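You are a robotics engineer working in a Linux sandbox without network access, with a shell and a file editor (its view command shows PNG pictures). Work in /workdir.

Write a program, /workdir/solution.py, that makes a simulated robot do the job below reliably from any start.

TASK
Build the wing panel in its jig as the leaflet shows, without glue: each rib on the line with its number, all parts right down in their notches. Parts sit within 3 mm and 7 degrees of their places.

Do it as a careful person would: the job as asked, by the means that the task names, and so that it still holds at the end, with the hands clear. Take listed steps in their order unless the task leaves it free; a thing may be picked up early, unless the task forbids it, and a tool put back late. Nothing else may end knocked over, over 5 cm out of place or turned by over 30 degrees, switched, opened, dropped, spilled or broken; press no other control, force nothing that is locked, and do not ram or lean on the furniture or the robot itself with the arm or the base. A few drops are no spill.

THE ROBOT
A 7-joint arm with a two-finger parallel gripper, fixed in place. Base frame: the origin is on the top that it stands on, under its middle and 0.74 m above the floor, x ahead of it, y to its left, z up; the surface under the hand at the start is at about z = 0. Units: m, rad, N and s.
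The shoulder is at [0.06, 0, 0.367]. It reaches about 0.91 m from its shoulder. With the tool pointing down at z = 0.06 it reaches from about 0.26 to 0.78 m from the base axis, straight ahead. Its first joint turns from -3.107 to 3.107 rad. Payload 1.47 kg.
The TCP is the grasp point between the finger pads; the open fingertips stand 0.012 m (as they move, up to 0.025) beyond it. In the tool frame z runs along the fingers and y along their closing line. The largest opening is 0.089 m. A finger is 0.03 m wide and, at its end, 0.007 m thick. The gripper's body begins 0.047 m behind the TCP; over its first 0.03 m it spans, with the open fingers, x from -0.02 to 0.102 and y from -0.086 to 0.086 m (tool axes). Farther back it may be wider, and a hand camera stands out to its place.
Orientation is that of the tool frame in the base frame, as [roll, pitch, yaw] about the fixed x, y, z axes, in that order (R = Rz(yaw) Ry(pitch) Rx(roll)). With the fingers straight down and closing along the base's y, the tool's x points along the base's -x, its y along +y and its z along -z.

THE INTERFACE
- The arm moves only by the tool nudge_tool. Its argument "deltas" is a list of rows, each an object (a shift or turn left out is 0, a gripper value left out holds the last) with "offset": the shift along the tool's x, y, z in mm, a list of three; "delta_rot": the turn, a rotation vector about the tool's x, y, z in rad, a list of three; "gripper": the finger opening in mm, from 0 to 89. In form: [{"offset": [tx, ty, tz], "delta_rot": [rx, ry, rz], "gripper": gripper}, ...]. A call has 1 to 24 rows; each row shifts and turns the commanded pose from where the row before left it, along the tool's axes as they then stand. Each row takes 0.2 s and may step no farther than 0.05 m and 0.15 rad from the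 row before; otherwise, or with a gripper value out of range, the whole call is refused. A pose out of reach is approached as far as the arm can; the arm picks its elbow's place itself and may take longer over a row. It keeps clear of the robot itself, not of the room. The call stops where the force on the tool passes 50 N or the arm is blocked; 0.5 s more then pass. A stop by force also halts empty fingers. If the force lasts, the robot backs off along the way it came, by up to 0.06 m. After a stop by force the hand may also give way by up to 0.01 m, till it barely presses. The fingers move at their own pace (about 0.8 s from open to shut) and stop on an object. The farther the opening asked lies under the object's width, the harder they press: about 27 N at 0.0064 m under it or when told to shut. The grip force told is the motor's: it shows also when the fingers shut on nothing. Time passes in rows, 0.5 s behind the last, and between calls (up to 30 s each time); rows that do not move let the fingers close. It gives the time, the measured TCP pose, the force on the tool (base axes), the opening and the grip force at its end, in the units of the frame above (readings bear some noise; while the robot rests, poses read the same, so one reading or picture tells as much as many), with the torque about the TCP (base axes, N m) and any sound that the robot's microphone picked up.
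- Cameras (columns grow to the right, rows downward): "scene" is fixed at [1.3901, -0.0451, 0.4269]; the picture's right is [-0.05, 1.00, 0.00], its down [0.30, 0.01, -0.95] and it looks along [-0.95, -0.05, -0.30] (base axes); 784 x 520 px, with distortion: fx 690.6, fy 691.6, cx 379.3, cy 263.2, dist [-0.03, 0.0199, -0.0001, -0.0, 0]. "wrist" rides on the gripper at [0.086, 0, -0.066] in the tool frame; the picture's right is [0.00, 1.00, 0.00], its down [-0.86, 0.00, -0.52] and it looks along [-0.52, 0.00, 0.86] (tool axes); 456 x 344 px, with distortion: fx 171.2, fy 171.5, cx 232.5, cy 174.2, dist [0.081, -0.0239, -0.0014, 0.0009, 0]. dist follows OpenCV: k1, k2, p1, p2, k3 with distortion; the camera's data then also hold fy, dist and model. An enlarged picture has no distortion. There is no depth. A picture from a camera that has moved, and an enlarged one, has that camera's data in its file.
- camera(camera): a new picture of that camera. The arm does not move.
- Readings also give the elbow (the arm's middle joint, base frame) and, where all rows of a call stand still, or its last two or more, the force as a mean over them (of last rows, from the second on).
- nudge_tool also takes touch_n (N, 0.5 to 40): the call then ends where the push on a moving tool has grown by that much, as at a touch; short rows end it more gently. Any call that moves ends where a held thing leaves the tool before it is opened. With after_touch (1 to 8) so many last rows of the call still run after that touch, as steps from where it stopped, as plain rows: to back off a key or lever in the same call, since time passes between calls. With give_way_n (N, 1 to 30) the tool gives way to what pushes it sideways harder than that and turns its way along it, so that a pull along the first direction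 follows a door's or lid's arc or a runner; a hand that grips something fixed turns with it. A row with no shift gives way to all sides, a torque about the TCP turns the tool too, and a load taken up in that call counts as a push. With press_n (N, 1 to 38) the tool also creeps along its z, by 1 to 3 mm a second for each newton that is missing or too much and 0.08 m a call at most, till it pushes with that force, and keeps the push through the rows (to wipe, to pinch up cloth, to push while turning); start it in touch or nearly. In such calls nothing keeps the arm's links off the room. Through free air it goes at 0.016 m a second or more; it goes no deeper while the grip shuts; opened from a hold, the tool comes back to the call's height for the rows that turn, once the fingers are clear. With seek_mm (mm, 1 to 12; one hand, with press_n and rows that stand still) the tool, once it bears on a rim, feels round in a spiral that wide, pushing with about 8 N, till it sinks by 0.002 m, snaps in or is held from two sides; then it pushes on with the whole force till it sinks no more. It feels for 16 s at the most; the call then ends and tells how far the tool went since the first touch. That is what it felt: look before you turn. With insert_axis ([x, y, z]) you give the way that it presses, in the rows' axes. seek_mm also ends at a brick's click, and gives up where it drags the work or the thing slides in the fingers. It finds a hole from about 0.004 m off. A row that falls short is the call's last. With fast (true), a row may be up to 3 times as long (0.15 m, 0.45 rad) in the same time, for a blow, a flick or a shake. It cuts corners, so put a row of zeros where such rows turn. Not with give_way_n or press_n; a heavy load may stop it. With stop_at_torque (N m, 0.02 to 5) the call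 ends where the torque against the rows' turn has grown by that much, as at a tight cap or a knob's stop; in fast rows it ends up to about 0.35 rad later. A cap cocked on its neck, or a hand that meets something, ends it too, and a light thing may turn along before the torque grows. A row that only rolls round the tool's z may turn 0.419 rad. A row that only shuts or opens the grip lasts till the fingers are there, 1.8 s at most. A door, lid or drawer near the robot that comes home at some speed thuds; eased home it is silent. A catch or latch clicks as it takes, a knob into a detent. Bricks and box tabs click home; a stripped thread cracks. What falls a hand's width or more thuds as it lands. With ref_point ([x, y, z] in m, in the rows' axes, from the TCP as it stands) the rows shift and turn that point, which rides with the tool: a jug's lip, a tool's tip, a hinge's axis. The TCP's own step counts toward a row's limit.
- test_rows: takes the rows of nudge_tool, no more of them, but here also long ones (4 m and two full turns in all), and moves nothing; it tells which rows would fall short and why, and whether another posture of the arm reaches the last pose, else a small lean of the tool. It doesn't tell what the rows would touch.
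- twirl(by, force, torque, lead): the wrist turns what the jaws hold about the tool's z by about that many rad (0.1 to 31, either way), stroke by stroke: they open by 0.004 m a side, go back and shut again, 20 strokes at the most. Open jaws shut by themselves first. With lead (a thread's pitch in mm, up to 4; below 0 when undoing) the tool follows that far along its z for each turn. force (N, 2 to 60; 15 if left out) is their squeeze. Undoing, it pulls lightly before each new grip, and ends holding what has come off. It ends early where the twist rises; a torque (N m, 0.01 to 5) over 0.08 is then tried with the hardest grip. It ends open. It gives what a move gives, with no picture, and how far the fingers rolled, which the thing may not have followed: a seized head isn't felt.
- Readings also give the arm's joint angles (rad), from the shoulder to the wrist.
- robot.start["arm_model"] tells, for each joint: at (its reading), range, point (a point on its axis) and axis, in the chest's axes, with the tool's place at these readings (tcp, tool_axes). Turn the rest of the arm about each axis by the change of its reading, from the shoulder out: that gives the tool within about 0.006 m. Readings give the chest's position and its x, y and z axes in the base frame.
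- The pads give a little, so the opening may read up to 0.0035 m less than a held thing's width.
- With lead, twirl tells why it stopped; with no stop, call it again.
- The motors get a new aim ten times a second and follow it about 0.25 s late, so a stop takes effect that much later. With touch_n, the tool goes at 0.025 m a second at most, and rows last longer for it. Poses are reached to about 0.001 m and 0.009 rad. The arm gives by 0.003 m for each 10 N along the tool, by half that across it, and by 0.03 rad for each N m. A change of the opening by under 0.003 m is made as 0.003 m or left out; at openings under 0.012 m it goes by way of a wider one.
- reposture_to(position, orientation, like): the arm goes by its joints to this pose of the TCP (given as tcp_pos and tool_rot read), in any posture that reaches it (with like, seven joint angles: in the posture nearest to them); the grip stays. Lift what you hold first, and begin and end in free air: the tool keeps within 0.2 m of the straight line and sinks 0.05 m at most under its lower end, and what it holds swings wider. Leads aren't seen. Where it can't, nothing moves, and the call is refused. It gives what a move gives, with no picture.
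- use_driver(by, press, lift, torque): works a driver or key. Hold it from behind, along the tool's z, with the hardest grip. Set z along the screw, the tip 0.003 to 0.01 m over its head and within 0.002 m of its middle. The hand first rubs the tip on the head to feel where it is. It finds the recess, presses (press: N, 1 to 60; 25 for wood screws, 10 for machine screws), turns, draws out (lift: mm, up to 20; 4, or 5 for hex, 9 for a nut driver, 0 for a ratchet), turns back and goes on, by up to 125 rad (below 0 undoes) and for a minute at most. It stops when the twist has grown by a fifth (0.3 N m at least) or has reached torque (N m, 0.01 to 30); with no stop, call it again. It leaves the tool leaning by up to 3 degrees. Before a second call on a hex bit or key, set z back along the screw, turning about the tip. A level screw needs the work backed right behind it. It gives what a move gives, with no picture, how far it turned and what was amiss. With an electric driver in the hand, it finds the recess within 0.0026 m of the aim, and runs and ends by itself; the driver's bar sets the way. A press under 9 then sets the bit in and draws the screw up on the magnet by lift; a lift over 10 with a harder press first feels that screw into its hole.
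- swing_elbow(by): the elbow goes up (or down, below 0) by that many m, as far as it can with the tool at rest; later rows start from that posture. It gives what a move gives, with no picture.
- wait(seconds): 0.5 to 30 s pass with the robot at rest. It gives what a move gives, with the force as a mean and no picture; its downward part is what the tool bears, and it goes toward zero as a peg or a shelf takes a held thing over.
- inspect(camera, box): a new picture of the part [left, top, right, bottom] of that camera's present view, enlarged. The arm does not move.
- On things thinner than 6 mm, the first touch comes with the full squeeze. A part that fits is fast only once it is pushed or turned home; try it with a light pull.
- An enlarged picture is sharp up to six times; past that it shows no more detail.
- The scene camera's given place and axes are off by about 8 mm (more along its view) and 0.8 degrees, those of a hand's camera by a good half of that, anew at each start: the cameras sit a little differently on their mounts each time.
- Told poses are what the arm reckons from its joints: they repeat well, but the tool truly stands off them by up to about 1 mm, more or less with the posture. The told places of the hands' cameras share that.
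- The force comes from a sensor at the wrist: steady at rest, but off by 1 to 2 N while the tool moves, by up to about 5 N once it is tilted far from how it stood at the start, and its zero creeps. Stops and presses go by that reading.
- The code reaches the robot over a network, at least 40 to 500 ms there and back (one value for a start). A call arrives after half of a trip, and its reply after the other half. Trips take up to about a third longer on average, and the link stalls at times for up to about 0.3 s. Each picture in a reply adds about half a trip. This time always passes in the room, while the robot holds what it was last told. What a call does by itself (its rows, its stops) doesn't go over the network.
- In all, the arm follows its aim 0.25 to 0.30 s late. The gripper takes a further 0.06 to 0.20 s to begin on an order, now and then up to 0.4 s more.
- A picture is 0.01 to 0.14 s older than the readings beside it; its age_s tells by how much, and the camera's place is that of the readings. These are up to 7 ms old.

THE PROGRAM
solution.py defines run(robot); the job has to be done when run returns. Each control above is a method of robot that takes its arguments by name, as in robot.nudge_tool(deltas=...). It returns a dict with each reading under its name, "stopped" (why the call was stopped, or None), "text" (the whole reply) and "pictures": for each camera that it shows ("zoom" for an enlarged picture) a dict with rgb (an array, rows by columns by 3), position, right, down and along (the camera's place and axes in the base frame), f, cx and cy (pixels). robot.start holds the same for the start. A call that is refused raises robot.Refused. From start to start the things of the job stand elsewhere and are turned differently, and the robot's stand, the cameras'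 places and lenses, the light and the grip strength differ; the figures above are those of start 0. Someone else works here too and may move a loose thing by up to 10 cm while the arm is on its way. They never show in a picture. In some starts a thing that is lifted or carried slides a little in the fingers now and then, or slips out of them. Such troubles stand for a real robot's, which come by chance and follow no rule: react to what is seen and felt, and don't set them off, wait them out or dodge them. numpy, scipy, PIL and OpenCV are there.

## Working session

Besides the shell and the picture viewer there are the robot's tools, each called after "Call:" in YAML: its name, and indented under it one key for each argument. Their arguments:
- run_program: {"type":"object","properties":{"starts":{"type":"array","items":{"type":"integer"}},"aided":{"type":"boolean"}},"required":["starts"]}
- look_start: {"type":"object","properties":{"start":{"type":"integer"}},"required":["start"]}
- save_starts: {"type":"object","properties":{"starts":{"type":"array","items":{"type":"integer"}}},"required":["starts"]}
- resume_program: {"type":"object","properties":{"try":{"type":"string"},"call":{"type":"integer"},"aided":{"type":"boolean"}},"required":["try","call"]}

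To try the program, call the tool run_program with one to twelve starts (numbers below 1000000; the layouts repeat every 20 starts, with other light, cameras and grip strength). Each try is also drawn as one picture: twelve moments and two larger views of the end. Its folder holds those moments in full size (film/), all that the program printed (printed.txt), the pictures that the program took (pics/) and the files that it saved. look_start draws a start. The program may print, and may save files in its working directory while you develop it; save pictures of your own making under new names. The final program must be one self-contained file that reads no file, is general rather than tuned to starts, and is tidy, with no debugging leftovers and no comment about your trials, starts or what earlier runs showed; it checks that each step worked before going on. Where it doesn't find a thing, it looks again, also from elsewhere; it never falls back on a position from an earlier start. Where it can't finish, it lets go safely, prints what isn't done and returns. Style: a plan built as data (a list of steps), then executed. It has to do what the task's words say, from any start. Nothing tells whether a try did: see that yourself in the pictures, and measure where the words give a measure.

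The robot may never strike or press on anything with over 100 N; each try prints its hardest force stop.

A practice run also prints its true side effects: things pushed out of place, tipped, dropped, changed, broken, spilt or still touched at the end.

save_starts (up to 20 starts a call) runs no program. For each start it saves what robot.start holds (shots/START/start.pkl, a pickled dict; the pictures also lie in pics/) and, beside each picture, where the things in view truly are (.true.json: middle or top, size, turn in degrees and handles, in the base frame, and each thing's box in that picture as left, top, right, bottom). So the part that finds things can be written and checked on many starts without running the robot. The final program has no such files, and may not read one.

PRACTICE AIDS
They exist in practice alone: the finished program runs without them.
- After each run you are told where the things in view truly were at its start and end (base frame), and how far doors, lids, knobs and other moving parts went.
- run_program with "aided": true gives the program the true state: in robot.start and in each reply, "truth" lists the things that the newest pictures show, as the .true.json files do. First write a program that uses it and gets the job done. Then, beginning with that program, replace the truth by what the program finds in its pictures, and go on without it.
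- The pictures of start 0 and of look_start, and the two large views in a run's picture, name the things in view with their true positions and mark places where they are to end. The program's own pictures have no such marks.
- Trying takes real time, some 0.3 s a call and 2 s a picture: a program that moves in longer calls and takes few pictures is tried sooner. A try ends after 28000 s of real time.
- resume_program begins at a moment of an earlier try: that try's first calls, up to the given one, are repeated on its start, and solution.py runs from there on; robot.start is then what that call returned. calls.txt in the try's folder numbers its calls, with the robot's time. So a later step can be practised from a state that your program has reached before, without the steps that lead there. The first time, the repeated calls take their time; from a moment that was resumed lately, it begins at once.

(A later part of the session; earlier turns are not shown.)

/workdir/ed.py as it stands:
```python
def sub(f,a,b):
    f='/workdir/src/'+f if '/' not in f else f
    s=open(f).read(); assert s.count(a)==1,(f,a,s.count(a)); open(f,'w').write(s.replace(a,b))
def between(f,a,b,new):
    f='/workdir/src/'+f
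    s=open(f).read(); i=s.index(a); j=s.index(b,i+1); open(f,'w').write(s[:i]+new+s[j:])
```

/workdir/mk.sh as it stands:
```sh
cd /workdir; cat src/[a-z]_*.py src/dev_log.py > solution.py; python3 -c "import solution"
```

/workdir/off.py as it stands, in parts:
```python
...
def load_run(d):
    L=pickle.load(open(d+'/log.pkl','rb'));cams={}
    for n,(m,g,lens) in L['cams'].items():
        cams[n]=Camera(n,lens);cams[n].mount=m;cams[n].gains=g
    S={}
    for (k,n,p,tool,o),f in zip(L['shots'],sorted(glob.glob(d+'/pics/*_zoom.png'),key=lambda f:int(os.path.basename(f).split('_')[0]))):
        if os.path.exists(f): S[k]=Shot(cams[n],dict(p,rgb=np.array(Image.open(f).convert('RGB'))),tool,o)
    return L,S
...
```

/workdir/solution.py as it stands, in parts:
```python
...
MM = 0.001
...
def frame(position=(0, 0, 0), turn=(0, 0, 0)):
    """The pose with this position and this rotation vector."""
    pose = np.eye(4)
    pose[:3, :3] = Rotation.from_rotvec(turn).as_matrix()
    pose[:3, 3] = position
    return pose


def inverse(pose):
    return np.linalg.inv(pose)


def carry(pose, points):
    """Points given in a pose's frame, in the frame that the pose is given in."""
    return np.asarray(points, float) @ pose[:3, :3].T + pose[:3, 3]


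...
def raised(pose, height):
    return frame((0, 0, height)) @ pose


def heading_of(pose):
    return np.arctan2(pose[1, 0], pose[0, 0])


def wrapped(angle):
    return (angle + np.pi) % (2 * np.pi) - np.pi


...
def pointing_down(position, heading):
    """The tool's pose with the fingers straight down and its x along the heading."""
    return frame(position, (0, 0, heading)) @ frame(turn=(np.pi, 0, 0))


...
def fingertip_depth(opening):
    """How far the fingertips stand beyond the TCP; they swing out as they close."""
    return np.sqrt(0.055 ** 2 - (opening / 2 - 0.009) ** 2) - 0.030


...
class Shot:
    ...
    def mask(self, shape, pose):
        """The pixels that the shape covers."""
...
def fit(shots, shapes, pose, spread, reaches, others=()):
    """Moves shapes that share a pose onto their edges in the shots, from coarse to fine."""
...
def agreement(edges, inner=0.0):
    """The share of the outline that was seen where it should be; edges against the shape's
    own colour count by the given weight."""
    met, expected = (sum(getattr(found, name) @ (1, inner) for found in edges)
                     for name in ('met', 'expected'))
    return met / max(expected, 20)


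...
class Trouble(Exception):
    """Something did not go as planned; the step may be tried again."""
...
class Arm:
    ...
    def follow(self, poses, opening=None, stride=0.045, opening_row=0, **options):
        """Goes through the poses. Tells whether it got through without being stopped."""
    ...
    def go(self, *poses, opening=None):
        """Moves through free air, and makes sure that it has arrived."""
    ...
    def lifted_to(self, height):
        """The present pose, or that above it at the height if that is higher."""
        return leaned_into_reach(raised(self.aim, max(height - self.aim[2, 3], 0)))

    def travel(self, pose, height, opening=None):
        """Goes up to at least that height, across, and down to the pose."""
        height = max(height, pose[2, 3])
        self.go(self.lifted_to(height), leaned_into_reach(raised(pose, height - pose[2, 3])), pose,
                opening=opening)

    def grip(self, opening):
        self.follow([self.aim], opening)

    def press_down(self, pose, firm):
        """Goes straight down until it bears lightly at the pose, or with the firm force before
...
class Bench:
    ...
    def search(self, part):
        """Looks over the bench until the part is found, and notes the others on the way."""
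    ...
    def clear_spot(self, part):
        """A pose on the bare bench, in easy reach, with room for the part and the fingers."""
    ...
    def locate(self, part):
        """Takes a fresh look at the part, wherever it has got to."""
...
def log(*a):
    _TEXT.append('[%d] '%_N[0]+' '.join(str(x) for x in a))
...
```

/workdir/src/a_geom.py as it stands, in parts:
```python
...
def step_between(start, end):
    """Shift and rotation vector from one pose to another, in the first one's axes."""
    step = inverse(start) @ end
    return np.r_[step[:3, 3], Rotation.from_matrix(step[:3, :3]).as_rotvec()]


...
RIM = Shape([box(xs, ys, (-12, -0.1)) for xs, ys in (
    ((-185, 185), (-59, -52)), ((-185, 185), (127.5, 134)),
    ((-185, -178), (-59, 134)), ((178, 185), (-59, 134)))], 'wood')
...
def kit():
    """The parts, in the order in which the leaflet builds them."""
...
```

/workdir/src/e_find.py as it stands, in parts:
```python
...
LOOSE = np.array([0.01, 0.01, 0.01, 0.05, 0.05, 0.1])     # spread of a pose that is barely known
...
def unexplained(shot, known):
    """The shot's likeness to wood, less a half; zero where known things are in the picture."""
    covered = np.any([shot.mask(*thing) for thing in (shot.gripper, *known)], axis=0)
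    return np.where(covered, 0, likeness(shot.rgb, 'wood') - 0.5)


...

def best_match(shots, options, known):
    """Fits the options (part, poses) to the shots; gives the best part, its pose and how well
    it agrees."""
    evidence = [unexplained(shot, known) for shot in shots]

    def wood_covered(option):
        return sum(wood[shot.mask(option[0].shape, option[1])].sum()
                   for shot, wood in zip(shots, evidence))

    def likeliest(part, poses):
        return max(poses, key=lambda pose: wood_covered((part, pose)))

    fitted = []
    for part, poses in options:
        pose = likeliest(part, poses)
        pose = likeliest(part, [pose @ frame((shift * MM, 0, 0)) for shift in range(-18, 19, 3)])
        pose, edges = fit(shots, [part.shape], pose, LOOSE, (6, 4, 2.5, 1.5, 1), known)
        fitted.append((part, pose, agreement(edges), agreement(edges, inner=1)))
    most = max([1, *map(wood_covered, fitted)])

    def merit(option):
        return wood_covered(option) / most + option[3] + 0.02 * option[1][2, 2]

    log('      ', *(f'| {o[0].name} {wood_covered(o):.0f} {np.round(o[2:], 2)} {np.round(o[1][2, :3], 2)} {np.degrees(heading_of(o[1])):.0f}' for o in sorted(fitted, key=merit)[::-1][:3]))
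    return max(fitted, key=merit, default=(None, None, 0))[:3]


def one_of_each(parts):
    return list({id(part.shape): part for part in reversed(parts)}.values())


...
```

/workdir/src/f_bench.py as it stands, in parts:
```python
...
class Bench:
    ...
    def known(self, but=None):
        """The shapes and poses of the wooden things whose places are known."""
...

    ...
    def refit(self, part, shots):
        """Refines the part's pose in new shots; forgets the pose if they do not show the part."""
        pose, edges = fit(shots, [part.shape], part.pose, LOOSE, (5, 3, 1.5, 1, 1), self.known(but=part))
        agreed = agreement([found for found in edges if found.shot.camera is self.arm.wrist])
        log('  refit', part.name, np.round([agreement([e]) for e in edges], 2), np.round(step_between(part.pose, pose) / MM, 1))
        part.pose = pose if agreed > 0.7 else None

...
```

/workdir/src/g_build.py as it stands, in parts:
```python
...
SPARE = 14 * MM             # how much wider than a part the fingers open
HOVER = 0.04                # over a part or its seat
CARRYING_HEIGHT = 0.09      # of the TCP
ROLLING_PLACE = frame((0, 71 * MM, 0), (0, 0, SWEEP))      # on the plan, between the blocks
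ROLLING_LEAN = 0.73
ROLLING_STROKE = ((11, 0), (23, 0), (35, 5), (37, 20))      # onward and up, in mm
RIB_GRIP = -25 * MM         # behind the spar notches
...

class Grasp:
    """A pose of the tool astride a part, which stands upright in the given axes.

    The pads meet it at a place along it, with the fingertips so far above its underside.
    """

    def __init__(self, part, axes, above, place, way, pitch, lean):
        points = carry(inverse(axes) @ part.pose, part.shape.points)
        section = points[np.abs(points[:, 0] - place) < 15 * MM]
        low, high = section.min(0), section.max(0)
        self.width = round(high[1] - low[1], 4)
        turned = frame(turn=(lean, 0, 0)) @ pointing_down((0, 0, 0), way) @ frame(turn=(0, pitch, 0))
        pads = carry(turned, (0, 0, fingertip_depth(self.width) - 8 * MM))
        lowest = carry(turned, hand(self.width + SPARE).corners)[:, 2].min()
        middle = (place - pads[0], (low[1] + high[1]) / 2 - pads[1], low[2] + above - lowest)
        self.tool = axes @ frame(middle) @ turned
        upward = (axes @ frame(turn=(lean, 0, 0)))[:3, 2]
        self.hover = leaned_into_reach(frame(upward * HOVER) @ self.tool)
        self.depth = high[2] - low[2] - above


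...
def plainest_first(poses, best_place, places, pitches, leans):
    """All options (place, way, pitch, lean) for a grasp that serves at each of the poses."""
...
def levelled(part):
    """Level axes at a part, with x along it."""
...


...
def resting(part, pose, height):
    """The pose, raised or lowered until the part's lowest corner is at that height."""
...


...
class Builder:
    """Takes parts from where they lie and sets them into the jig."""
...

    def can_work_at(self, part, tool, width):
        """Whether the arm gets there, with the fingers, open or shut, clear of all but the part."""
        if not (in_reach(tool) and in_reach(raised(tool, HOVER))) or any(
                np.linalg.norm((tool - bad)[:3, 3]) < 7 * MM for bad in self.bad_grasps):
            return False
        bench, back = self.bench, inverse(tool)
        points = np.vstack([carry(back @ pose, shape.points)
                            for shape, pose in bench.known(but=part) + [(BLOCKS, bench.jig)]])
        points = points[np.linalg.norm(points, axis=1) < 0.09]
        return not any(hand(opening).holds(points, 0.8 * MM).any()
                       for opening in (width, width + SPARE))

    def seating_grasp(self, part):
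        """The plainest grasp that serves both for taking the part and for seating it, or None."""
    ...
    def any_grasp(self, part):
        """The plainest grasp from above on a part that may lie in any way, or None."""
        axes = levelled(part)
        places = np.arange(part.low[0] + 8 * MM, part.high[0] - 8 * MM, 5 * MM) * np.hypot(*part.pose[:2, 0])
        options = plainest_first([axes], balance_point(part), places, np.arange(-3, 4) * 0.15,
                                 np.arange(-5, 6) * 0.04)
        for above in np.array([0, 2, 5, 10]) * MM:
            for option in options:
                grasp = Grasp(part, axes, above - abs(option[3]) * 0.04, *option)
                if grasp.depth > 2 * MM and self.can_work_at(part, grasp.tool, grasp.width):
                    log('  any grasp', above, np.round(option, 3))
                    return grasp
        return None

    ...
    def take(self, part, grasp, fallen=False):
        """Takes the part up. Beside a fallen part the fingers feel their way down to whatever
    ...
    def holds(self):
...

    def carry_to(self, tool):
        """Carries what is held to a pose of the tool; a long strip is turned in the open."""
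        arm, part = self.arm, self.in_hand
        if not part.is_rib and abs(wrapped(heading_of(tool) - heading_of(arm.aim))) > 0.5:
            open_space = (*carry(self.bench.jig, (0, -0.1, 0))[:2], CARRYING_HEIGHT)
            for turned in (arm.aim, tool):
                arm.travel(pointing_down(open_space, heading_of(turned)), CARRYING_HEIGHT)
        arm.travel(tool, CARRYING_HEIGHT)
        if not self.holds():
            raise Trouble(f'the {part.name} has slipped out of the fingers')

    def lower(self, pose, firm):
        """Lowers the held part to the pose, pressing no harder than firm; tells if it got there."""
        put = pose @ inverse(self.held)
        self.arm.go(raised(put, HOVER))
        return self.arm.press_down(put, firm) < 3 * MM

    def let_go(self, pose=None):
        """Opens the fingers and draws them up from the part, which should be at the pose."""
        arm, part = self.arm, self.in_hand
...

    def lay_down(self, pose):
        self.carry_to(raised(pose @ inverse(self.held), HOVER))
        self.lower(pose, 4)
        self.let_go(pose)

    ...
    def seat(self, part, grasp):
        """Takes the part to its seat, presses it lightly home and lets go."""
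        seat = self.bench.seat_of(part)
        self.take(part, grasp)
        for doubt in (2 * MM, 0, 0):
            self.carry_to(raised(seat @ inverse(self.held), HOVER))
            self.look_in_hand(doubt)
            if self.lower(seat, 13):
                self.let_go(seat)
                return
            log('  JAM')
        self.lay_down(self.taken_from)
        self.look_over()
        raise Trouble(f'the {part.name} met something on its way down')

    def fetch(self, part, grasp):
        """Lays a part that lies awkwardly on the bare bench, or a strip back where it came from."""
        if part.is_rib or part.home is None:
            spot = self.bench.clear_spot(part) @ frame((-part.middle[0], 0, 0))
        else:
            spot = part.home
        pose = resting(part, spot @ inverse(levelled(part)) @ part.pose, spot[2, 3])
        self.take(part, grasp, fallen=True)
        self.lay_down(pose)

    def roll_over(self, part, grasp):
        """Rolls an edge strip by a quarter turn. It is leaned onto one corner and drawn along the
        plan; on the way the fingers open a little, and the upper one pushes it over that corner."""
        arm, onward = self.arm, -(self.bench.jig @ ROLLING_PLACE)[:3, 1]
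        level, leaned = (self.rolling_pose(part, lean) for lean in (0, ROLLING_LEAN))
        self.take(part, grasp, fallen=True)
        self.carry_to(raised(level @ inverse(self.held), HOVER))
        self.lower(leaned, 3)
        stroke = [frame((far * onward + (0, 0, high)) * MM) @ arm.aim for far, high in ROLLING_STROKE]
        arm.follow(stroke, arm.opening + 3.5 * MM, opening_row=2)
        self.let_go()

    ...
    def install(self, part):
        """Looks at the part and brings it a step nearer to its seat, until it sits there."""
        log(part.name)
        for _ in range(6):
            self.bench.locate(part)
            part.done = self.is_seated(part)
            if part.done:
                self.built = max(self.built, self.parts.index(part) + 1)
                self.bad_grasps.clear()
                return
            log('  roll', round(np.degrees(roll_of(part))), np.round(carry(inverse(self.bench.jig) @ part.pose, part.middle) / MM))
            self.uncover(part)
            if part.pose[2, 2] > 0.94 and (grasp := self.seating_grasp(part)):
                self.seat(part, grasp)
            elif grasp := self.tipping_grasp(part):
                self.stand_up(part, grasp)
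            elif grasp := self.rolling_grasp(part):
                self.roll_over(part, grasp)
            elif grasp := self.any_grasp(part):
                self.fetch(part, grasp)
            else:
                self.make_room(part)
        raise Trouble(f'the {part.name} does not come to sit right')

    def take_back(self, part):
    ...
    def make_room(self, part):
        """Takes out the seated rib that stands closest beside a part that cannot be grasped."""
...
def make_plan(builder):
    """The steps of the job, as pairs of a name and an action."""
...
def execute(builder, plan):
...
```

```bash
cd /workdir && python3 - <<'EOF'
from ed import *
g='g_build.py'
sub(g,"""HOVER = 0.04                # over a part or its seat
CARRYING_HEIGHT = 0.09      # of the TCP
""","""HOVER = 0.04                # over a part or its seat
CARRYING_HEIGHT = 0.09      # of the TCP
STRIP_HOVER = 0.03          # strips, which roll and bounce if they fall, are kept lower:
STRIP_CLEARANCE = 0.044     # their lowest corner just clears the ribs
""")
sub(g,"frame(upward * HOVER) @ self.tool","frame(upward * hover_of(part)) @ self.tool")
sub(g,"""class Grasp:
""","""def hover_of(part):
    return HOVER if part.is_rib else STRIP_HOVER


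class Grasp:
""")
sub(g,"self.arm.go(raised(put, HOVER))\n        return","self.arm.go(raised(put, hover_of(self.in_hand)))\n        return")
between(g,"    def carry_to(self, tool):","    def lower(",'''    def carry_to(self, tool):
        """Carries what is held to a pose of the tool; a long strip is turned in the open."""
        arm, part, height = self.arm, self.in_hand, CARRYING_HEIGHT
        if not part.is_rib:
            height = resting(part, arm.aim @ self.held, STRIP_CLEARANCE).dot(inverse(self.held))[2, 3]
            if abs(wrapped(heading_of(tool) - heading_of(arm.aim))) > 0.5:
                open_space = (*carry(self.bench.jig, (0, -0.1, 0))[:2], height)
                for turned in (arm.aim, tool):
                    arm.travel(pointing_down(open_space, heading_of(turned)), height)
        arm.travel(tool, height)
        if not self.holds():
            raise Trouble(f'the {part.name} has slipped out of the fingers')

    def carry_over(self, pose):
        """Carries what is held until it hovers over the pose."""
        self.carry_to(raised(pose @ inverse(self.held), hover_of(self.in_hand)))

''')
sub(g,"self.carry_to(raised(pose @ inverse(self.held), HOVER))","self.carry_over(pose)")
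sub(g,"self.carry_to(raised(seat @ inverse(self.held), HOVER))","self.carry_over(seat)")
sub(g,"self.carry_to(raised(level @ inverse(self.held), HOVER))","self.carry_over(level)")
sub(g,"def can_work_at(self, part, tool, width):","def can_work_at(self, part, tool, width, spare=SPARE):")
sub(g,"for opening in (width, width + SPARE))","for opening in (width, width + spare))")
sub(g,"""                if grasp.depth > 2 * MM and self""","""                if grasp.depth > (2 if part.is_rib else 5) * MM and self""")
between(g,"    def fetch(self, part, grasp):","    def roll_over(",'''    def laying_place(self, part):
        """Level axes on a free surface for a part that lies awkwardly."""
        bench = self.bench
        if not part.is_rib and not any(other.done for other in self.parts[2:]):
            spot = bench.jig @ ROLLING_PLACE
        elif not part.is_rib and part.home is not None:
            spot = part.home
        else:
            spot = bench.clear_spot(part)
        if not part.is_rib and spot[:3, 0] @ part.pose[:3, 0] < 0:
            spot = spot @ frame(turn=(0, 0, np.pi))
        return spot @ frame((-part.middle[0], 0, 0))

    def fetch(self, part, grasp):
        """Lays a part that lies awkwardly where there is room round it."""
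        spot = self.laying_place(part)
        pose = resting(part, spot @ inverse(levelled(part)) @ part.pose, spot[2, 3])
        self.take(part, grasp, fallen=True)
        self.lay_down(pose)

    def draw_out(self, part):
        """Draws a hemmed-in strip along its length, with the shut fingertips on its top, so that
        one of its ends stands free."""
        arm, axes = self.arm, levelled(part)
        points = carry(inverse(axes) @ part.pose, part.shape.points)
        others = [carry(inverse(axes), other.pose[:3, 3]) for other in self.parts
                  if not other.is_rib and other.pose is not None and other is not part]
        neighbour = min(others, key=lambda middle: abs(middle[1]), default=np.zeros(3))
        stroke = frame(-np.copysign(0.035, neighbour[0]) * axes[:3, 0])
        options = plainest_first([axes], 0, np.arange(-5, 6) * 0.01, [0], [0])
        for aside, (place, way, _, _) in itertools.product(np.array([0, 2, -2, 4, -4, 6, -6]) * MM, options):
            section = points[np.abs(points[:, 0] - place) < 15 * MM]
            tips = (place, section[:, 1].mean() + aside, section[:, 2].max())
            tool = raised(axes @ pointing_down(tips, way), fingertip_depth(0))
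            if all(self.can_work_at(part, pose, 0, 0) for pose in (tool, stroke @ tool)):
                log('  draw', np.round(tips, 3))
                arm.travel(raised(tool, HOVER), CARRYING_HEIGHT, opening=0)
                arm.go(raised(tool, 8 * MM))
                arm.press_down(tool, 3)
                pressed = raised(arm.aim, -MM)
                arm.follow([pressed, stroke @ pressed], stride=0.005)
                log('  drawn', arm.force)
                arm.go(arm.lifted_to(CARRYING_HEIGHT))
                part.pose = stroke @ part.pose
                return
        raise Trouble(f'the fingers cannot get at the {part.name}')

''')
sub(g,"""            else:
                self.make_room(part)
""","""            elif part.is_rib:
                self.make_room(part)
            else:
                self.draw_out(part)
""")
EOF
sh mk.sh; cat >> solution.py <<'EOF'

def _run(robot):
    b=Builder(robot);plan=make_plan(b);execute(b,plan[:2])
    b.bench.search(b.parts[0])
    for p in b.parts[:3]:
        b.draw_out(p); b.bench.locate(p)
    # spar into the channel against the seated leading edge
    b.install(b.parts[0])
    s=b.parts[1];b.bench.locate(s);g=b.seating_grasp(s);b.take(s,g)
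    put=b.bench.jig@frame((0,-0.022,0.009))
    b.carry_over(put);b.arm.go(put@inverse(b.held));b.arm.grip(0.013);b.arm.grip(0.016);b.let_go(b.bench.jig@frame((0,-0.022,0.0)))
    execute(b,plan[3:5])
EOF
```

```text
(no output)
```

Call:
run_program:
  starts: [5,0]

```text
start 5: the program ran to its end; ended at 403 s after 275 calls; force stops 0; side effects: none; picture: runs/029_start5/film.png
truly, at the start (base frame, m): leading edge middle [0.576, 0.027, 0.019], turned 133.0 degrees; trailing edge middle [0.497, -0.047, 0.018], turned 133.0 degrees; spruce spar middle [0.55, 0.002, 0.016], turned 133.0 degrees; spruce spar middle [0.524, -0.022, 0.016], turned 133.0 degrees; wing rib middle [0.641, -0.348, 0.019], turned 135.0 degrees; wing rib middle [0.303, 0.118, 0.019], turned 111.0 degrees; wing rib middle [0.669, -0.368, 0.019], turned 135.0 degrees; wing rib middle [0.599, -0.294, 0.019], turned 135.0 degrees; wing rib middle [0.288, 0.185, 0.019], turned 111.0 degrees; wing rib middle [0.628, -0.314, 0.019], turned 135.0 degrees; wing rib middle [0.329, 0.092, 0.019], turned 111.0 degrees; wing rib middle [0.308, 0.157, 0.019], turned 111.0 degrees; leaflet middle [0.225, -0.371, 0.133], turned 136.0 degrees; stick rest middle [0.537, -0.01, 0.006], turned 133.0 degrees; rib holder middle [0.642, -0.323, 0.007], turned 135.0 degrees
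truly, at the end (base frame, m): leading edge middle [0.475, -0.111, 0.019], turned 135.0 degrees; trailing edge middle [0.379, -0.209, 0.018], turned 127.0 degrees; spruce spar middle [0.567, -0.015, 0.016], turned 133.0 degrees; spruce spar middle [0.446, -0.142, 0.016], turned 135.0 degrees; wing rib middle [0.641, -0.348, 0.019], turned 135.0 degrees; wing rib middle [0.303, 0.118, 0.019], turned 111.0 degrees; wing rib middle [0.669, -0.368, 0.019], turned 135.0 degrees; wing rib middle [0.599, -0.294, 0.019], turned 135.0 degrees; wing rib middle [0.288, 0.185, 0.019], turned 111.0 degrees; wing rib middle [0.628, -0.314, 0.019], turned 135.0 degrees; wing rib middle [0.329, 0.092, 0.019], turned 111.0 degrees; wing rib middle [0.308, 0.157, 0.019], turned 111.0 degrees; leaflet middle [0.225, -0.371, 0.133], turned 136.0 degrees; rib holder middle [0.642, -0.323, 0.007], turned 135.0 degrees; stick rest middle [0.554, -0.027, 0.006], turned 133.0 degrees; glue bottle middle [0.403, -0.615, 0.088], turned 155.0 degrees
The wing panel is built.
The wing panel is built.

start 0: the program ran to its end; ended at 438 s after 281 calls; force stops 0; side effects: none; picture: runs/029_start0/film.png
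truly, at the start (base frame, m): leading edge middle [0.612, -0.005, 0.019], turned 135.0 degrees; trailing edge middle [0.536, -0.081, 0.018], turned 135.0 degrees; spruce spar middle [0.587, -0.031, 0.016], turned 135.0 degrees; spruce spar middle [0.561, -0.056, 0.016], turned 135.0 degrees; wing rib middle [0.616, -0.374, 0.019], turned 132.0 degrees; wing rib middle [0.296, 0.087, 0.019], turned 157.0 degrees; wing rib middle [0.643, -0.396, 0.019], turned 132.0 degrees; wing rib middle [0.577, -0.318, 0.019], turned 132.0 degrees; wing rib middle [0.237, 0.121, 0.019], turned 157.0 degrees; wing rib middle [0.604, -0.339, 0.019], turned 132.0 degrees; wing rib middle [0.333, 0.087, 0.019], turned 157.0 degrees; wing rib middle [0.272, 0.116, 0.019], turned 157.0 degrees; leaflet middle [0.272, -0.337, 0.133], turned 138.0 degrees
truly, at the end (base frame, m): leading edge middle [0.475, -0.111, 0.019], turned 135.0 degrees; trailing edge middle [0.379, -0.208, 0.018], turned 127.0 degrees; spruce spar middle [0.605, -0.049, 0.016], turned 134.0 degrees; spruce spar middle [0.446, -0.142, 0.016], turned 135.0 degrees; wing rib middle [0.616, -0.374, 0.019], turned 132.0 degrees; wing rib middle [0.296, 0.087, 0.019], turned 157.0 degrees; wing rib middle [0.643, -0.396, 0.019], turned 132.0 degrees; wing rib middle [0.577, -0.318, 0.019], turned 132.0 degrees; wing rib middle [0.237, 0.121, 0.019], turned 157.0 degrees; wing rib middle [0.604, -0.339, 0.019], turned 132.0 degrees; wing rib middle [0.333, 0.087, 0.019], turned 157.0 degrees; wing rib middle [0.272, 0.116, 0.019], turned 157.0 degrees; leaflet middle [0.272, -0.337, 0.133], turned 138.0 degrees; rib holder middle [0.618, -0.349, 0.007], turned 132.0 degrees; stick rest middle [0.592, -0.061,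 0.006], turned 134.0 degrees; glue bottle middle [0.403, -0.615, 0.088], turned 155.0 degrees
The wing panel is built.
The wing panel is built.
```

```bash
cd /workdir && for s in 5 0; do cut -c1-170 runs/029_start$s/log.txt | grep -v "ease\||\|identify" | head -60; echo; done
```

```text
[20] jig [ 0.4457 -0.1397  0.0121  0.     -0.0001  2.3627] 0.9 True
[75]   draw [0.    0.001 0.014]
[83]   drawn [-1.5  1.7  5.6]
[92]   refit leading edge [0.93 0.94 0.9  0.9 ] [ 4.2 -0.9 -0.2 -4.6 -0.6 -3.6]
[92]   draw [ 0.    -0.     0.008]
[99]   drawn [-0.6  0.5  3.7]
[106]   refit lower spar [0.88 0.8  0.93 0.81] [-7.9 -0.9 -0.3  4.1 -0.5 -2.7]
[106]   draw [ 0.    -0.002  0.011]
[113]   drawn [ 0.9 -1.4  4.4]
[120]   refit trailing edge [0.53 0.55 0.7  0.64] [-3.3 -0.8  0.6 -4.1  2.6 -3.5]
[128] leading edge
[134]   refit leading edge [0.94 0.96 0.89 0.89] [-0.1  0.1 -0.2 -1.2  1.1 -0.1]
[134]   misfit 174.6
[134]   roll -1 [  -6. -211.    7.]
[134]   grasp [0.    3.142 0.    0.   ]
[136]   hover 0.97 [-0.1 -0.1  0.1 -0.  -0.2 -0.6]
[138]   shut 0.0132 [ 0.2 -0.   1.2  1.1 -0.3  1.1] [ 0.2 -0.2 -0.6]
[142]   in hand 0.94 0 0 [ 0.3  0.  -0.3  0.  -0.7  0. ]
[157]   refit leading edge [0.84 0.71 0.82 0.87 0.92] [  0.1   0.1   0.2 -21.2   0.5   3.2]
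[157]   misfit 1.0
[163]   refit lower spar [0.88 0.84 0.93 0.86] [-8.9 -0.2  0.7 -1.1  0.4 -0.1]
[163]   grasp [0.    3.142 0.    0.   ]
[165]   hover 1.0 [-1.2 -0.1 -1.1  0.   0.3 -1.7]
[167]   shut 0.008 [-0.6 -0.2  1.2 -3.8  2.9 -4.9] [ 0.2 -0.2 -0.4]
[174] lower spar
[180]   refit lower spar [1.   1.   0.93 0.95] [-5.5 -0.1 -0.3 22.5  0.6 11.1]
[180]   misfit 24.7
[180]   roll 1 [ -6. -22.   4.]
[180]   draw [ 0.    -0.     0.008]
[187]   drawn [-2.3  2.2  7.1]
[197]   refit lower spar [0.71 0.83 0.75 0.91] [ 6.9 -1.1  0.4  3.  -1.  -1.4]
[197]   misfit 42.0
[197]   roll 1 [-34. -24.   4.]
[197]   any grasp 0.0 [-0.148  3.142 -0.3    0.   ]
[199]   hover 1.0 [-0.6  0.5  0.7 -0.  -0.4  0.2]
[207]   shut 0.008 [-0.8  0.5  1.8 -0.6 -0.  -6.9] [ 0.1 -0.2  0. ]
[221]   refit lower spar [0.85 0.97 0.83 0.96] [  5.4   0.2  -0.2 -21.9  -0.1  14.4]
[221]   misfit 90.7
[221]   roll 0 [ 5. 70.  4.]
[221]   grasp [0.    3.142 0.    0.   ]
[223]   hover 1.0 [ 0.9 -0.1  1.6  0.  -0.3 -0.2]
[225]   shut 0.008 [ 0.3 -0.7  0.5  7.1 -3.1 -3.2] [ 0.4  0.  -0.3]
[229]   in hand 0.97 0 0 [ 4.8 -0.  -0.2 -0.  -0.6  0. ]
[231]     ~ nudge_tool stopped in row 11: the force on the tool changed by as much as was asked; the commanded pose now lies on the row's line, as far along as the tool g
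[245]   refit lower spar [0.96 0.95 0.99 0.99 0.89] [-0.4  0.2  0.   8.9  0.2 -0.1]
[245]   misfit 0.4
[245] trailing edge
[251]   refit trailing edge [0.93 0.95 0.96 0.95] [ 0.  -0.3 -0.   2.4 -1.  -0.1]
[251]   misfit 219.2
[251]   roll 1 [  40. -105.    6.]
[251]   grasp [0.    3.142 0.    0.   ]
[253]   hover 0.99 [-0.1  0.  -0.   0.  -0.  -1.5]
[255]   shut 0.0127 [-0.3 -0.3 -0.5  1.6 -8.9  2.8] [ 0.2  0.  -0.5]
[259]   in hand 0.93 0 0 [-0.1 -0.  -0.6  0.   0.3  0. ]
[261]     ~ nudge_tool stopped in row 11: the force on the tool changed by as much as was asked; the commanded pose now lies on the row's line, as far along as the tool g
[274]   refit trailing edge [0.96 0.92 0.95 0.99 0.62] [-0.2  0.7  0.3 17.9  0.5 -2.3]
[274]   misfit 1.2

[20] jig [ 0.4456 -0.1414  0.0121  0.0002 -0.0001  2.3612] 0.93 True
[61]   draw [0.    0.001 0.014]
[68]   drawn [-1.7  1.6  6.4]
[75]   refit leading edge [0.92 0.96 0.89 0.88] [ 3.9 -0.5 -0.  -0.7 -0.5 -6.9]
[75]   draw [ 0.    -0.     0.008]
[82]   drawn [-1.1  1.3  6. ]
[89]   refit lower spar [0.87 0.8  0.92 0.86] [-8.4 -0.1 -0.3  4.5  1.  -5. ]
[89]   draw [ 0.    -0.002  0.011]
[95]   drawn [ 1.  -0.8  4.3]
[102]   refit trailing edge [0.53 0.47 0.72 0.55] [-5.9 -1.4  0.6 -7.8  2.  -2.7]
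[110] leading edge
[116]   refit leading edge [0.91 0.97 0.92 0.91] [-0.2 -0.   0.  -1.3  0.7  0.1]
[116]   misfit 182.0
[116]   roll 0 [ -55. -214.    7.]
[116]   grasp [0.    3.142 0.    0.   ]
[118]   hover 0.98 [ 0.1 -0.4  0.1 -0.  -0.1 -0.6]
[120]   shut 0.0132 [-0.2  0.1  1.2  0.2  2.1  4.6] [0.3 0.  0.4]
[124]   in hand 0.9 0 0 [ 0.1 -0.  -0.4 -0.   0.3  0. ]
[137]   refit leading edge [0.92 0.93 0.9  0.99 0.92] [  0.2  -0.3   0.2 -10.2   0.2   0.3]
[137]   misfit 0.6
[143]   refit lower spar [0.87 0.82 0.92 0.89] [-8.2 -0.2  1.2  6.1 -0.3 -0.4]
[143]   grasp [0.    3.142 0.    0.   ]
[145]   hover 1.0 [-0.   0.1 -0.   0.  -0.  -0.1]
[147]   shut 0.008 [ 0.2 -0.8  0.5  1.2  0.5  4.3] [0.2 0.  0.3]
[154] lower spar
[160]   refit lower spar [1. 1. 1. 1.] [-5.5 -0.3 -0.6 22.   0.4  1.3]
[160]   misfit 23.3
[160]   roll 1 [ -6. -22.   3.]
[160]   draw [ 0.    -0.     0.008]
[166]   drawn [-1.4  1.4  4.4]
[173]   refit lower spar [0.67 0.82 0.78 0.93] [ 6.8 -1.4  0.5 16.1 -0.1  2.8]
[173]   misfit 41.8
[173]   roll 2 [-34. -24.   4.]
[173]   any grasp 0.0 [-0.148  3.142 -0.3    0.   ]
[175]   hover 0.95 [ 0.2  0.4  1.3 -0.   0.2  0.1]
[183]   shut 0.008 [ 0.9 -0.6  1.6 -8.1 -2.  -5. ] [0.4 0.2 0.7]
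[197]   refit lower spar [0.81 0.96 0.82 1.  ] [  4.1  -1.6   0.5 -30.5  -0.5  -1.4]
[197]   misfit 91.5
[197]   roll 0 [ 4. 69.  5.]
[197]   grasp [0.    3.142 0.    0.   ]
[199]   hover 1.0 [-0.  -0.3  0.6 -0.1  0.  -0.8]
[201]   shut 0.008 [ 0.3 -0.2 -0.3 -1.1  3.6  2.5] [0.4 0.1 0.4]
[205]   in hand 0.82 0 0 [ 1.6  0.  -0.4  0.  -0.8 -0. ]
[207]     ~ nudge_tool stopped in row 11: the force on the tool changed by as much as was asked; the commanded pose now lies on the row's line, as far along as the tool g
[211]   JAM
[214]   in hand 0.81 0 0 [  1.2   0.   -0.3   0.  -12.6  -0. ]
[216]     ~ nudge_tool stopped in row 11: the force on the tool changed by as much as was asked; the commanded pose now lies on the row's line, as far along as the tool g
[229]   refit lower spar [0.82 1.   0.89 0.99 0.8 ] [  2.5   0.    2.5  16.2 -18.7   0.8]
[229]   misfit 6.1
[229]   roll 1 [ 2. -0.  7.]
[229]   grasp [0.    3.142 0.    0.   ]
[231]   hover 1.0 [-0.  -0.8  1.4 -0.2  0.  -3.1]
[233]   shut 0.008 [-0.7 -0.1  0.4  2.7  2.8  2.3] [ 0.1 -0.8  0.3]
[237]   in hand 0.93 0 0 [ 7.6 -0.   0.9 -0.  -1.2 -0. ]
[251]   refit lower spar [0.96 0.99 0.92 0.97 0.86] [-0.5  0.2 -0.2  1.7  0.4  3. ]
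[251]   misfit 0.9
[251] trailing edge
[257]   refit trailing edge [0.96 0.95 0.89 0.89] [ 0.1  0.1 -0.1 -1.2 -0.3  0.1]
[257]   misfit 223.1
[257]   roll 0 [ -15. -107.    6.]
```

```bash
cd /workdir && python3 - <<'EOF'
from ed import *
g='g_build.py'
between(g,"    def draw_out(self, part):","    def roll_over(",'''    def pushing_stroke(self, part, axes):
        """Poses in which the shut fingertips push a strip by its end along x of the axes, or None."""
        points = carry(inverse(axes) @ part.pose, part.shape.points)
        end = points[points[:, 0] < points[:, 0].min() + 15 * MM]
        low, high = end.min(0), end.max(0)
        way = min((0, np.pi), key=functools.partial(twist, axes))
        for height, aside in itertools.product(np.arange(low[2] + 2 * MM, high[2] - 2 * MM, MM),
                                               np.array([0, 2, -2, 4, -4, 6, -6]) * MM):
            tcp = (low[0] - 20 * MM, (low[1] + high[1]) / 2 + aside, height + fingertip_depth(0))
            stroke = [axes @ frame((far, 0, 0)) @ pointing_down(tcp, way) for far in (0, 0.02, 0.04)]
            if all(self.can_work_at(part, tool, 0, spare=0) for tool in stroke):
                log('  push', np.round(tcp, 3))
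                return stroke
        return None

    def push_out(self, part):
        """Pushes a hemmed-in strip along its length, so that one end stands free of its neighbours."""
        arm, axes = self.arm, levelled(part)
        middles = [carry(inverse(axes), pose[:3, 3]) for _, pose in self.bench.known(but=part)]
        closest = min(middles, key=np.linalg.norm)
        for turn in (0, np.pi) if closest[0] < 0 else (np.pi, 0):
            if stroke := self.pushing_stroke(part, axes @ frame(turn=(0, 0, turn))):
                arm.travel(raised(stroke[0], HOVER), CARRYING_HEIGHT, opening=0)
                if arm.follow(stroke, touch_n=5):
                    part.pose = frame(0.88 * (stroke[-1] - stroke[0])[:3, 3]) @ part.pose
                else:
                    self.bad_grasps.append(stroke[0])
                arm.go(arm.lifted_to(CARRYING_HEIGHT))
                return
        raise Trouble(f'the fingers cannot get at the {part.name}')

''')
sub(g,"self.draw_out(part)","self.push_out(part)")
between('e_find.py',"def best_match(","def one_of_each(",'''class Evidence:
    """The wood in some shots that the known things do not explain."""

    def __init__(self, shots, known):
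        self.wood = [(shot, unexplained(shot, known)) for shot in shots]

    def covered(self, part, pose):
        return sum(wood[shot.mask(part.shape, pose)].sum() for shot, wood in self.wood)

    def likeliest(self, part, poses):
        return max(poses, key=functools.partial(self.covered, part))

    def slid(self, part, pose):
        """The pose, shifted along the part to where it covers the most."""
        return self.likeliest(part, [pose @ frame((shift * MM, 0, 0)) for shift in range(-18, 19, 3)])


def best_match(shots, options, known):
    """Fits the options (part, poses) to the shots; gives the best part, its pose and how well
    it agrees."""
    evidence, fitted = Evidence(shots, known), []
    for part, poses in options:
        pose = evidence.slid(part, evidence.likeliest(part, poses))
        pose, edges = fit(shots, [part.shape], pose, LOOSE, (6, 4, 2.5, 1.5, 1), known)
        fitted.append((part, pose, edges, evidence.covered(part, pose)))
    most = max(1, *(covered for *_, covered in fitted))

    def merit(option):
        _, pose, edges, covered = option
        return covered / most + agreement(edges, inner=1) + 0.02 * pose[2, 2]

    log('      ', *(f'| {o[0].name} {o[3]:.0f} {agreement(o[2]):.2f} {agreement(o[2], 1):.2f} {np.round(o[1][2, :3], 2)} {np.degrees(heading_of(o[1])):.0f}' for o in sorted(fitted, key=merit)[::-1][:3]))
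    part, pose, edges, _ = max(fitted, key=merit)
    return part, pose, agreement(edges)


''')
sub('f_bench.py',"""        pose, edges = fit(shots, [part.shape], part.pose, LOOSE, (5, 3, 1.5, 1, 1), self.known(but=part))
""","""        others = self.known(but=part)
        pose = part.pose if part.is_rib else Evidence(shots, others).slid(part, part.pose)
        pose, edges = fit(shots, [part.shape], pose, LOOSE, (5, 3, 1.5, 1, 1), others)
""")
EOF
sh mk.sh; cat >> solution.py <<'EOF'

def _run(robot):
    b=Builder(robot);plan=make_plan(b);execute(b,plan[:2])
    b.bench.search(b.parts[0])
    # leading edge against the trailing edge or a spar on the rest
    le=b.parts[0];g=b.seating_grasp(le);b.take(le,g)
    other=b.parts[2] if b.bench.jig[1,3]<-0.1405 else b.parts[1]
    put=other.pose@frame((0,-0.015 if other is b.parts[2] else -0.0125,0.013))
    b.carry_over(put);b.arm.go(put@inverse(b.held));b.arm.grip(0.018);b.let_go()
    b.install(le)
    # spar into the channel against the seated leading edge
    s=b.parts[1];b.bench.locate(s);g=b.seating_grasp(s);b.take(s,g)
    put=b.bench.jig@frame((0,-0.022 if other is b.parts[2] else -0.030,0.012))
    b.carry_over(put);b.arm.go(put@inverse(b.held));b.arm.grip(0.013);b.arm.grip(0.016);b.let_go()
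    execute(b,plan[3:5])
EOF
```

```text
(no output)
```

Call:
run_program:
  starts: [5,0]

```text
start 5: the program ran to its end; ended at 195 s after 106 calls; force stops 0; side effects: none; picture: runs/030_start5/film.png
truly, at the start (base frame, m): leading edge middle [0.576, 0.027, 0.019], turned 133.0 degrees; trailing edge middle [0.497, -0.047, 0.018], turned 133.0 degrees; spruce spar middle [0.55, 0.002, 0.016], turned 133.0 degrees; spruce spar middle [0.524, -0.022, 0.016], turned 133.0 degrees; wing rib middle [0.641, -0.348, 0.019], turned 135.0 degrees; wing rib middle [0.303, 0.118, 0.019], turned 111.0 degrees; wing rib middle [0.669, -0.368, 0.019], turned 135.0 degrees; wing rib middle [0.599, -0.294, 0.019], turned 135.0 degrees; wing rib middle [0.288, 0.185, 0.019], turned 111.0 degrees; wing rib middle [0.628, -0.314, 0.019], turned 135.0 degrees; wing rib middle [0.329, 0.092, 0.019], turned 111.0 degrees; wing rib middle [0.308, 0.157, 0.019], turned 111.0 degrees; leaflet middle [0.225, -0.371, 0.133], turned 136.0 degrees; stick rest middle [0.537, -0.01, 0.006], turned 133.0 degrees; rib holder middle [0.642, -0.323, 0.007], turned 135.0 degrees
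truly, at the end (base frame, m): leading edge middle [0.534, -0.013, 0.019], turned 133.0 degrees; trailing edge middle [0.497, -0.047, 0.018], turned 133.0 degrees; spruce spar middle [0.55, 0.002, 0.016], turned 133.0 degrees; spruce spar middle [0.523, -0.023, 0.016], turned 134.0 degrees; wing rib middle [0.641, -0.348, 0.019], turned 135.0 degrees; wing rib middle [0.303, 0.118, 0.019], turned 111.0 degrees; wing rib middle [0.669, -0.368, 0.019], turned 135.0 degrees; wing rib middle [0.599, -0.294, 0.019], turned 135.0 degrees; wing rib middle [0.288, 0.185, 0.019], turned 111.0 degrees; wing rib middle [0.628, -0.314, 0.019], turned 135.0 degrees; wing rib middle [0.329, 0.092, 0.019], turned 111.0 degrees; wing rib middle [0.308, 0.157, 0.019], turned 111.0 degrees; stick rest middle [0.537, -0.01, 0.006], turned 133.0 degrees; rib holder middle [0.312, 0.14, 0.007], turned 111.0 degrees; rib holder middle [0.642, -0.323, 0.007], turned 135.0 degrees
The wing panel is built.
EXC Trouble('stopped in row 3: the held thing left the tool; the commanded pose is now the measured one')

start 0: the program ran to its end; ended at 445 s after 244 calls; force stops 0; side effects: none; picture: runs/030_start0/film.png
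truly, at the start (base frame, m): leading edge middle [0.612, -0.005, 0.019], turned 135.0 degrees; trailing edge middle [0.536, -0.081, 0.018], turned 135.0 degrees; spruce spar middle [0.587, -0.031, 0.016], turned 135.0 degrees; spruce spar middle [0.561, -0.056, 0.016], turned 135.0 degrees; wing rib middle [0.616, -0.374, 0.019], turned 132.0 degrees; wing rib middle [0.296, 0.087, 0.019], turned 157.0 degrees; wing rib middle [0.643, -0.396, 0.019], turned 132.0 degrees; wing rib middle [0.577, -0.318, 0.019], turned 132.0 degrees; wing rib middle [0.237, 0.121, 0.019], turned 157.0 degrees; wing rib middle [0.604, -0.339, 0.019], turned 132.0 degrees; wing rib middle [0.333, 0.087, 0.019], turned 157.0 degrees; wing rib middle [0.272, 0.116, 0.019], turned 157.0 degrees; leaflet middle [0.272, -0.337, 0.133], turned 138.0 degrees
truly, at the end (base frame, m): leading edge middle [0.478, -0.108, 0.021], turned 135.0 degrees; trailing edge middle [0.378, -0.208, 0.018], turned 127.0 degrees; spruce spar middle [0.587, -0.031, 0.016], turned 135.0 degrees; spruce spar middle [0.445, -0.141, 0.016], turned 135.0 degrees; wing rib middle [0.616, -0.374, 0.019], turned 132.0 degrees; wing rib middle [0.296, 0.087, 0.019], turned 157.0 degrees; wing rib middle [0.643, -0.396, 0.019], turned 132.0 degrees; wing rib middle [0.577, -0.318, 0.019], turned 132.0 degrees; wing rib middle [0.237, 0.121, 0.019], turned 157.0 degrees; wing rib middle [0.604, -0.339, 0.019], turned 132.0 degrees; wing rib middle [0.333, 0.087, 0.019], turned 157.0 degrees; wing rib middle [0.272, 0.116, 0.019], turned 157.0 degrees; leaflet middle [0.272, -0.337, 0.133], turned 138.0 degrees; rib holder middle [0.618, -0.349, 0.007], turned 132.0 degrees; stick rest middle [0.574, -0.043,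 0.006], turned 135.0 degrees; glue bottle middle [0.403, -0.615, 0.088], turned 155.0 degrees
The wing panel is built.
The wing panel is built.
```

```bash
cd /workdir && for s in 5 0; do cut -c1-150 runs/030_start$s/log.txt | grep -v "ease\|identify.*rib\|| rib\|~ nudge_tool stopped in row 1[01]" | tail -n +9 | head -70; echo; done
```

```text
[48]   identify [0.576 0.03  0.018] leading edge 0.93
[77]   grasp [0.    3.142 0.    0.   ]
[79]   hover 0.98 [-0.3 -0.1 -0.1 -0.  -0.  -0.4]
[81]   shut 0.0132 [ 0.3  1.8  0.3 -3.8 -3.3 -0.1] [-0.1 -0.1 -0.3]
[87] leading edge
[95]   neighbour lower spar 0.43 0.43 [  0.1   0.   -0.1 -15.    0.4   0.1]
[95]   neighbour top spar 0.82 0.98 [  0.2  -0.4  -0.2 -54.6  -0.    0.3]
[95]        | leading edge 21788 0.86 0.90 [-0. -0.  1.] 134 | leading edge 21391 0.79 0.85 [-0.   -1.   -0.02] -46 | leading edge 20463 0.55 0.74 [ 0
[95]   identify [ 0.533 -0.012  0.018] leading edge 0.86
[95]   misfit 116.6
[95]   roll 0 [  28. -151.    7.]
[95]   any grasp 0.01 [ 0.002  3.142  0.15  -0.04 ]
[97]   hover 0.74 [-0.1  0.2 -0.1  0.  -0.  -1.6]
[105]   shut 0.0116 [-0.4 -0.9  0.1  2.6  0.3  3.3] [-0.4 -0.1  3.5]
[106]     ~ nudge_tool stopped in row 3: the held thing left the tool; the commanded pose is now the measured one []
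[106] Traceback (most recent call last):
  File "solution.py", line 1612, in run
    try: _run(_Robot(robot))
         ~~~~^^^^^^^^^^^^^^^
  File "solution.py", line 1628, in _run
    b.install(le)
    ~~~~~~~~~^^^^
  File "solution.py", line 1605, in _inst
    try: return _install(self,part)
                ~~~~~~~~^^^^^^^^^^^
  File "solution.py", line 1471, in install
    self.fetch(part, grasp)
    ~~~~~~~~~~^^^^^^^^^^^^^
  File "solution.py", line 1378, in fetch
    self.take(part, grasp, fallen=True)
    ~~~~~~~~~^^^^^^^^^^^^^^^^^^^^^^^^^^
  File "solution.py", line 1287, in take
    raise Trouble(arm.stopped)
<run_path>.Trouble: stopped in row 3: the held thing left the tool; the commanded pose is now the measured one


[48]   identify [ 0.612 -0.006  0.018] leading edge 0.93
[62]   grasp [0.    3.142 0.    0.   ]
[64]   hover 0.97 [-0.1 -0.   0.2 -0.  -0.1 -0.4]
[66]   shut 0.0132 [ 1.   0.8  0.1 -4.   0.2 -0.4] [ 0.  -0.3  0.2]
[72] leading edge
[80]   neighbour lower spar 0.81 0.99 [  0.3  -0.4  -0.  -38.    0.4  -0.3]
[80]   neighbour trailing edge 0.47 0.47 [ 0.   0.5 -0.1 15.   0.5  2.3]
[80]        | leading edge 22579 0.84 0.85 [0.   0.01 1.  ] 135 | leading edge 22313 0.76 0.66 [ 0.   -1.    0.01] -45 | leading edge 22605 0.91 0.60 
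[80]   identify [ 0.547 -0.071  0.018] leading edge 0.84
[80]   misfit 80.9
[80]   roll 0 [ -22. -120.    7.]
[80]   push [-0.181 -0.     0.028]
[89]   refit leading edge [0.95 1.   0.84 0.93] [ 0.1  0.3  0.2  5.8 -0.   3.8]
[89]   misfit 79.1
[89]   roll 1 [  13. -120.    7.]
[89]   any grasp 0.0 [0.147 3.142 0.    0.   ]
[91]   hover 0.84 [ 0.2 -0.9 -0.4  0.   0.   0.2]
[98]   shut 0.0132 [-0.1  0.2  1.3  1.6 -1.   2.9] [0.2 0.5 0.3]
[112]   refit leading edge [0.88 0.92 0.96 0.97] [  0.1   0.9   0.1 -19.4  -0.1   1.5]
[112]   misfit 136.6
[112]   roll 0 [ 0. 72.  7.]
[112]   grasp [0.    3.142 0.    0.   ]
[114]   hover 0.95 [ 0.  -0.  -0.3  0.1 -0.2 -2.1]
[116]   shut 0.0132 [-0.4 -0.7  0.8  0.7 -8.3 -8.4] [0.1 0.3 0.5]
[120]   in hand 0.86 0 0 [-0.4 -0.  -0.5 -0.   0.4  0. ]
[134]   refit leading edge [0.75 0.84 0.9  0.98 0.89] [  0.1   0.3   0.2 -10.4   0.4   2.6]
[134]   misfit 0.8
[140]   refit lower spar [1. 1. 1. 1.] [-0.3  0.5 -0.1 31.6  0.6  0.2]
[140]   grasp [0.    3.142 0.    0.   ]
[142]   hover 1.0 [-0.  -0.3  0.5 -0.1 -0.  -1. ]
[144]   shut 0.008 [-0.7  0.6  0.2  1.   1.5 -2.4] [0.2 0.5 0.2]
[151] lower spar
[161]        | lower spar 15876 1.00 1.00 [0.   0.02 1.  ] 135
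[161]   identify [ 0.461 -0.126  0.018] lower spar 1.0
[161]   misfit 22.3
[161]   roll 1 [  0. -22.   4.]
[161]   push [-0.181  0.002  0.026]
[170]   refit lower spar [1.   0.99 1.   1.  ] [-0.7  0.4  0.3 21.1  0.9  3. ]
[170]   misfit 41.3
[170]   roll 2 [ 35. -21.   4.]
[170]   any grasp 0.0 [ 0.152  3.142 -0.3    0.   ]
[172]   hover 1.0 [-0.1 -1.  -0.1  0.   0.  -1.6]
[179]   shut 0.008 [ 0.3 -0.1 -0.   2.4  3.  -3.8] [0.5 0.  0.9]
[193]   refit lower spar [1. 1. 1. 1.] [ -0.8  -1.3  -0.3 -33.6   1.2   9.9]
[193]   misfit 90.6
[193]   roll 0 [-1. 70.  4.]
[193]   grasp [0.    3.142 0.    0.   ]
[195]   hover 1.0 [-0.  -0.4  1.  -0.1  0.  -1.3]
[197]   shut 0.008 [ 0.5 -0.3  0.6 -1.3  2.3 -1. ] [0.1 0.1 0.5]
[201]   in hand 0.98 0 0 [ 0.5  0.  -0.3  0.  -0.   0. ]
[214]   refit lower spar [0.96 0.92 0.96 0.92 0.89] [ 0.   0.2 -0.1  5.2  0.7  3.4]
[214]   misfit 0.8
[214] trailing edge
[220]   refit trailing edge [0.93 0.95 0.86 0.88] [-0.1  0.6  0.3  3.1  0.1  7.2]
[220]   misfit 224.0
[220]   roll 1 [ -22. -105.    6.]
[220]   grasp [0.    3.142 0.    0.   ]
[222]   hover 0.96 [-0.1 -0.3  0.2 -0.1 -0.  -1.2]
[224]   shut 0.0127 [-0.6 -1.   0.4  4.1 -1.2 -2.1] [0.3 0.  0.4]
[228]   in hand 0.87 0 0 [ 0.1 -0.  -0.4 -0.  -0.1  0. ]
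[243]   refit trailing edge [0.93 0.97 0.88 0.81 0.91] [ 0.1  0.3  0.1 16.2 -0.   1.3]
[243]   misfit 0.6
```

```bash
cd /workdir && python3 - <<'EOF'
from ed import *
g='g_build.py'
sub(g,"        for above in np.array([0, 2, 5, 10]) * MM:","        for above in np.array([0, 2, 5, 10] if part.is_rib else [0, 2.5]) * MM:")
sub(g,"grasp.depth > (2 if part.is_rib else 5) * MM and self","grasp.depth > 2 * MM and self")
EOF
cat > t22.py <<'EOF'
from off import *
np.set_printoptions(suppress=True,linewidth=200)
L,S=load_run('runs/030_start0')
le=kit()[0];seat=L['jig']@le.seat
ks=list(S)
for grp in ([k for k in ks if 128<k<=133],[k for k in ks if 155<k<=161],[k for k in ks if 164<k<=170],[k for k in ks if 208<k<=213]):
    pose,e=fit([S[k] for k in grp],[le.shape],seat,[.01,.01,.01,.2,.05,.1],(5,3,1.5,1,1),[(RIM,L['jig'])])
    print(grp,round(agreement(e),2),np.round(step_between(seat,pose)/MM,1))
E=np.array(L['elb'])
for r in E[(E[:,0]>144)&(E[:,0]<152)]: print(int(r[0]),np.round(carry(inverse(L['jig']),r[1:4])/MM,1),r[-5:-2],r[-2])
EOF
python3 t22.py
```

```text
[129, 130, 132, 133] 0.85 [  0.    0.3   0.2 -12.3   0.2   2.6]
[157, 158, 160, 161] 0.81 [  0.1  -0.5   2.8 243.4   0.1   0.3]
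[166, 167, 169, 170] 0.79 [ -0.1  -0.6   2.9 238.5  -1.1   0.3]
[209, 210, 212, 213] 0.75 [  0.1  -1.    2.4 108.4  -1.4   0.4]
145 [ -21.9 -141.    56.5] [0.2 0.3 0.2] 0.008
146 [  1.9 -21.   68.4] [0.4 0.1 0. ] 0.008
147 [  0.9 -22.4  38.3] [0.5 0.4 0.7] 0.008
148 [  1.1 -21.7  38.1] [0.3 0.3 0.2] 0.0132
149 [  1.  -21.6  38.1] [0.4 0.2 0.2] 0.016
150 [  0.6 -21.4  39. ] [-0.4 -0.8  2.4] 0.03
151 [  1.6 -21.2  78. ] [0.  0.3 0.2] 0.03
```

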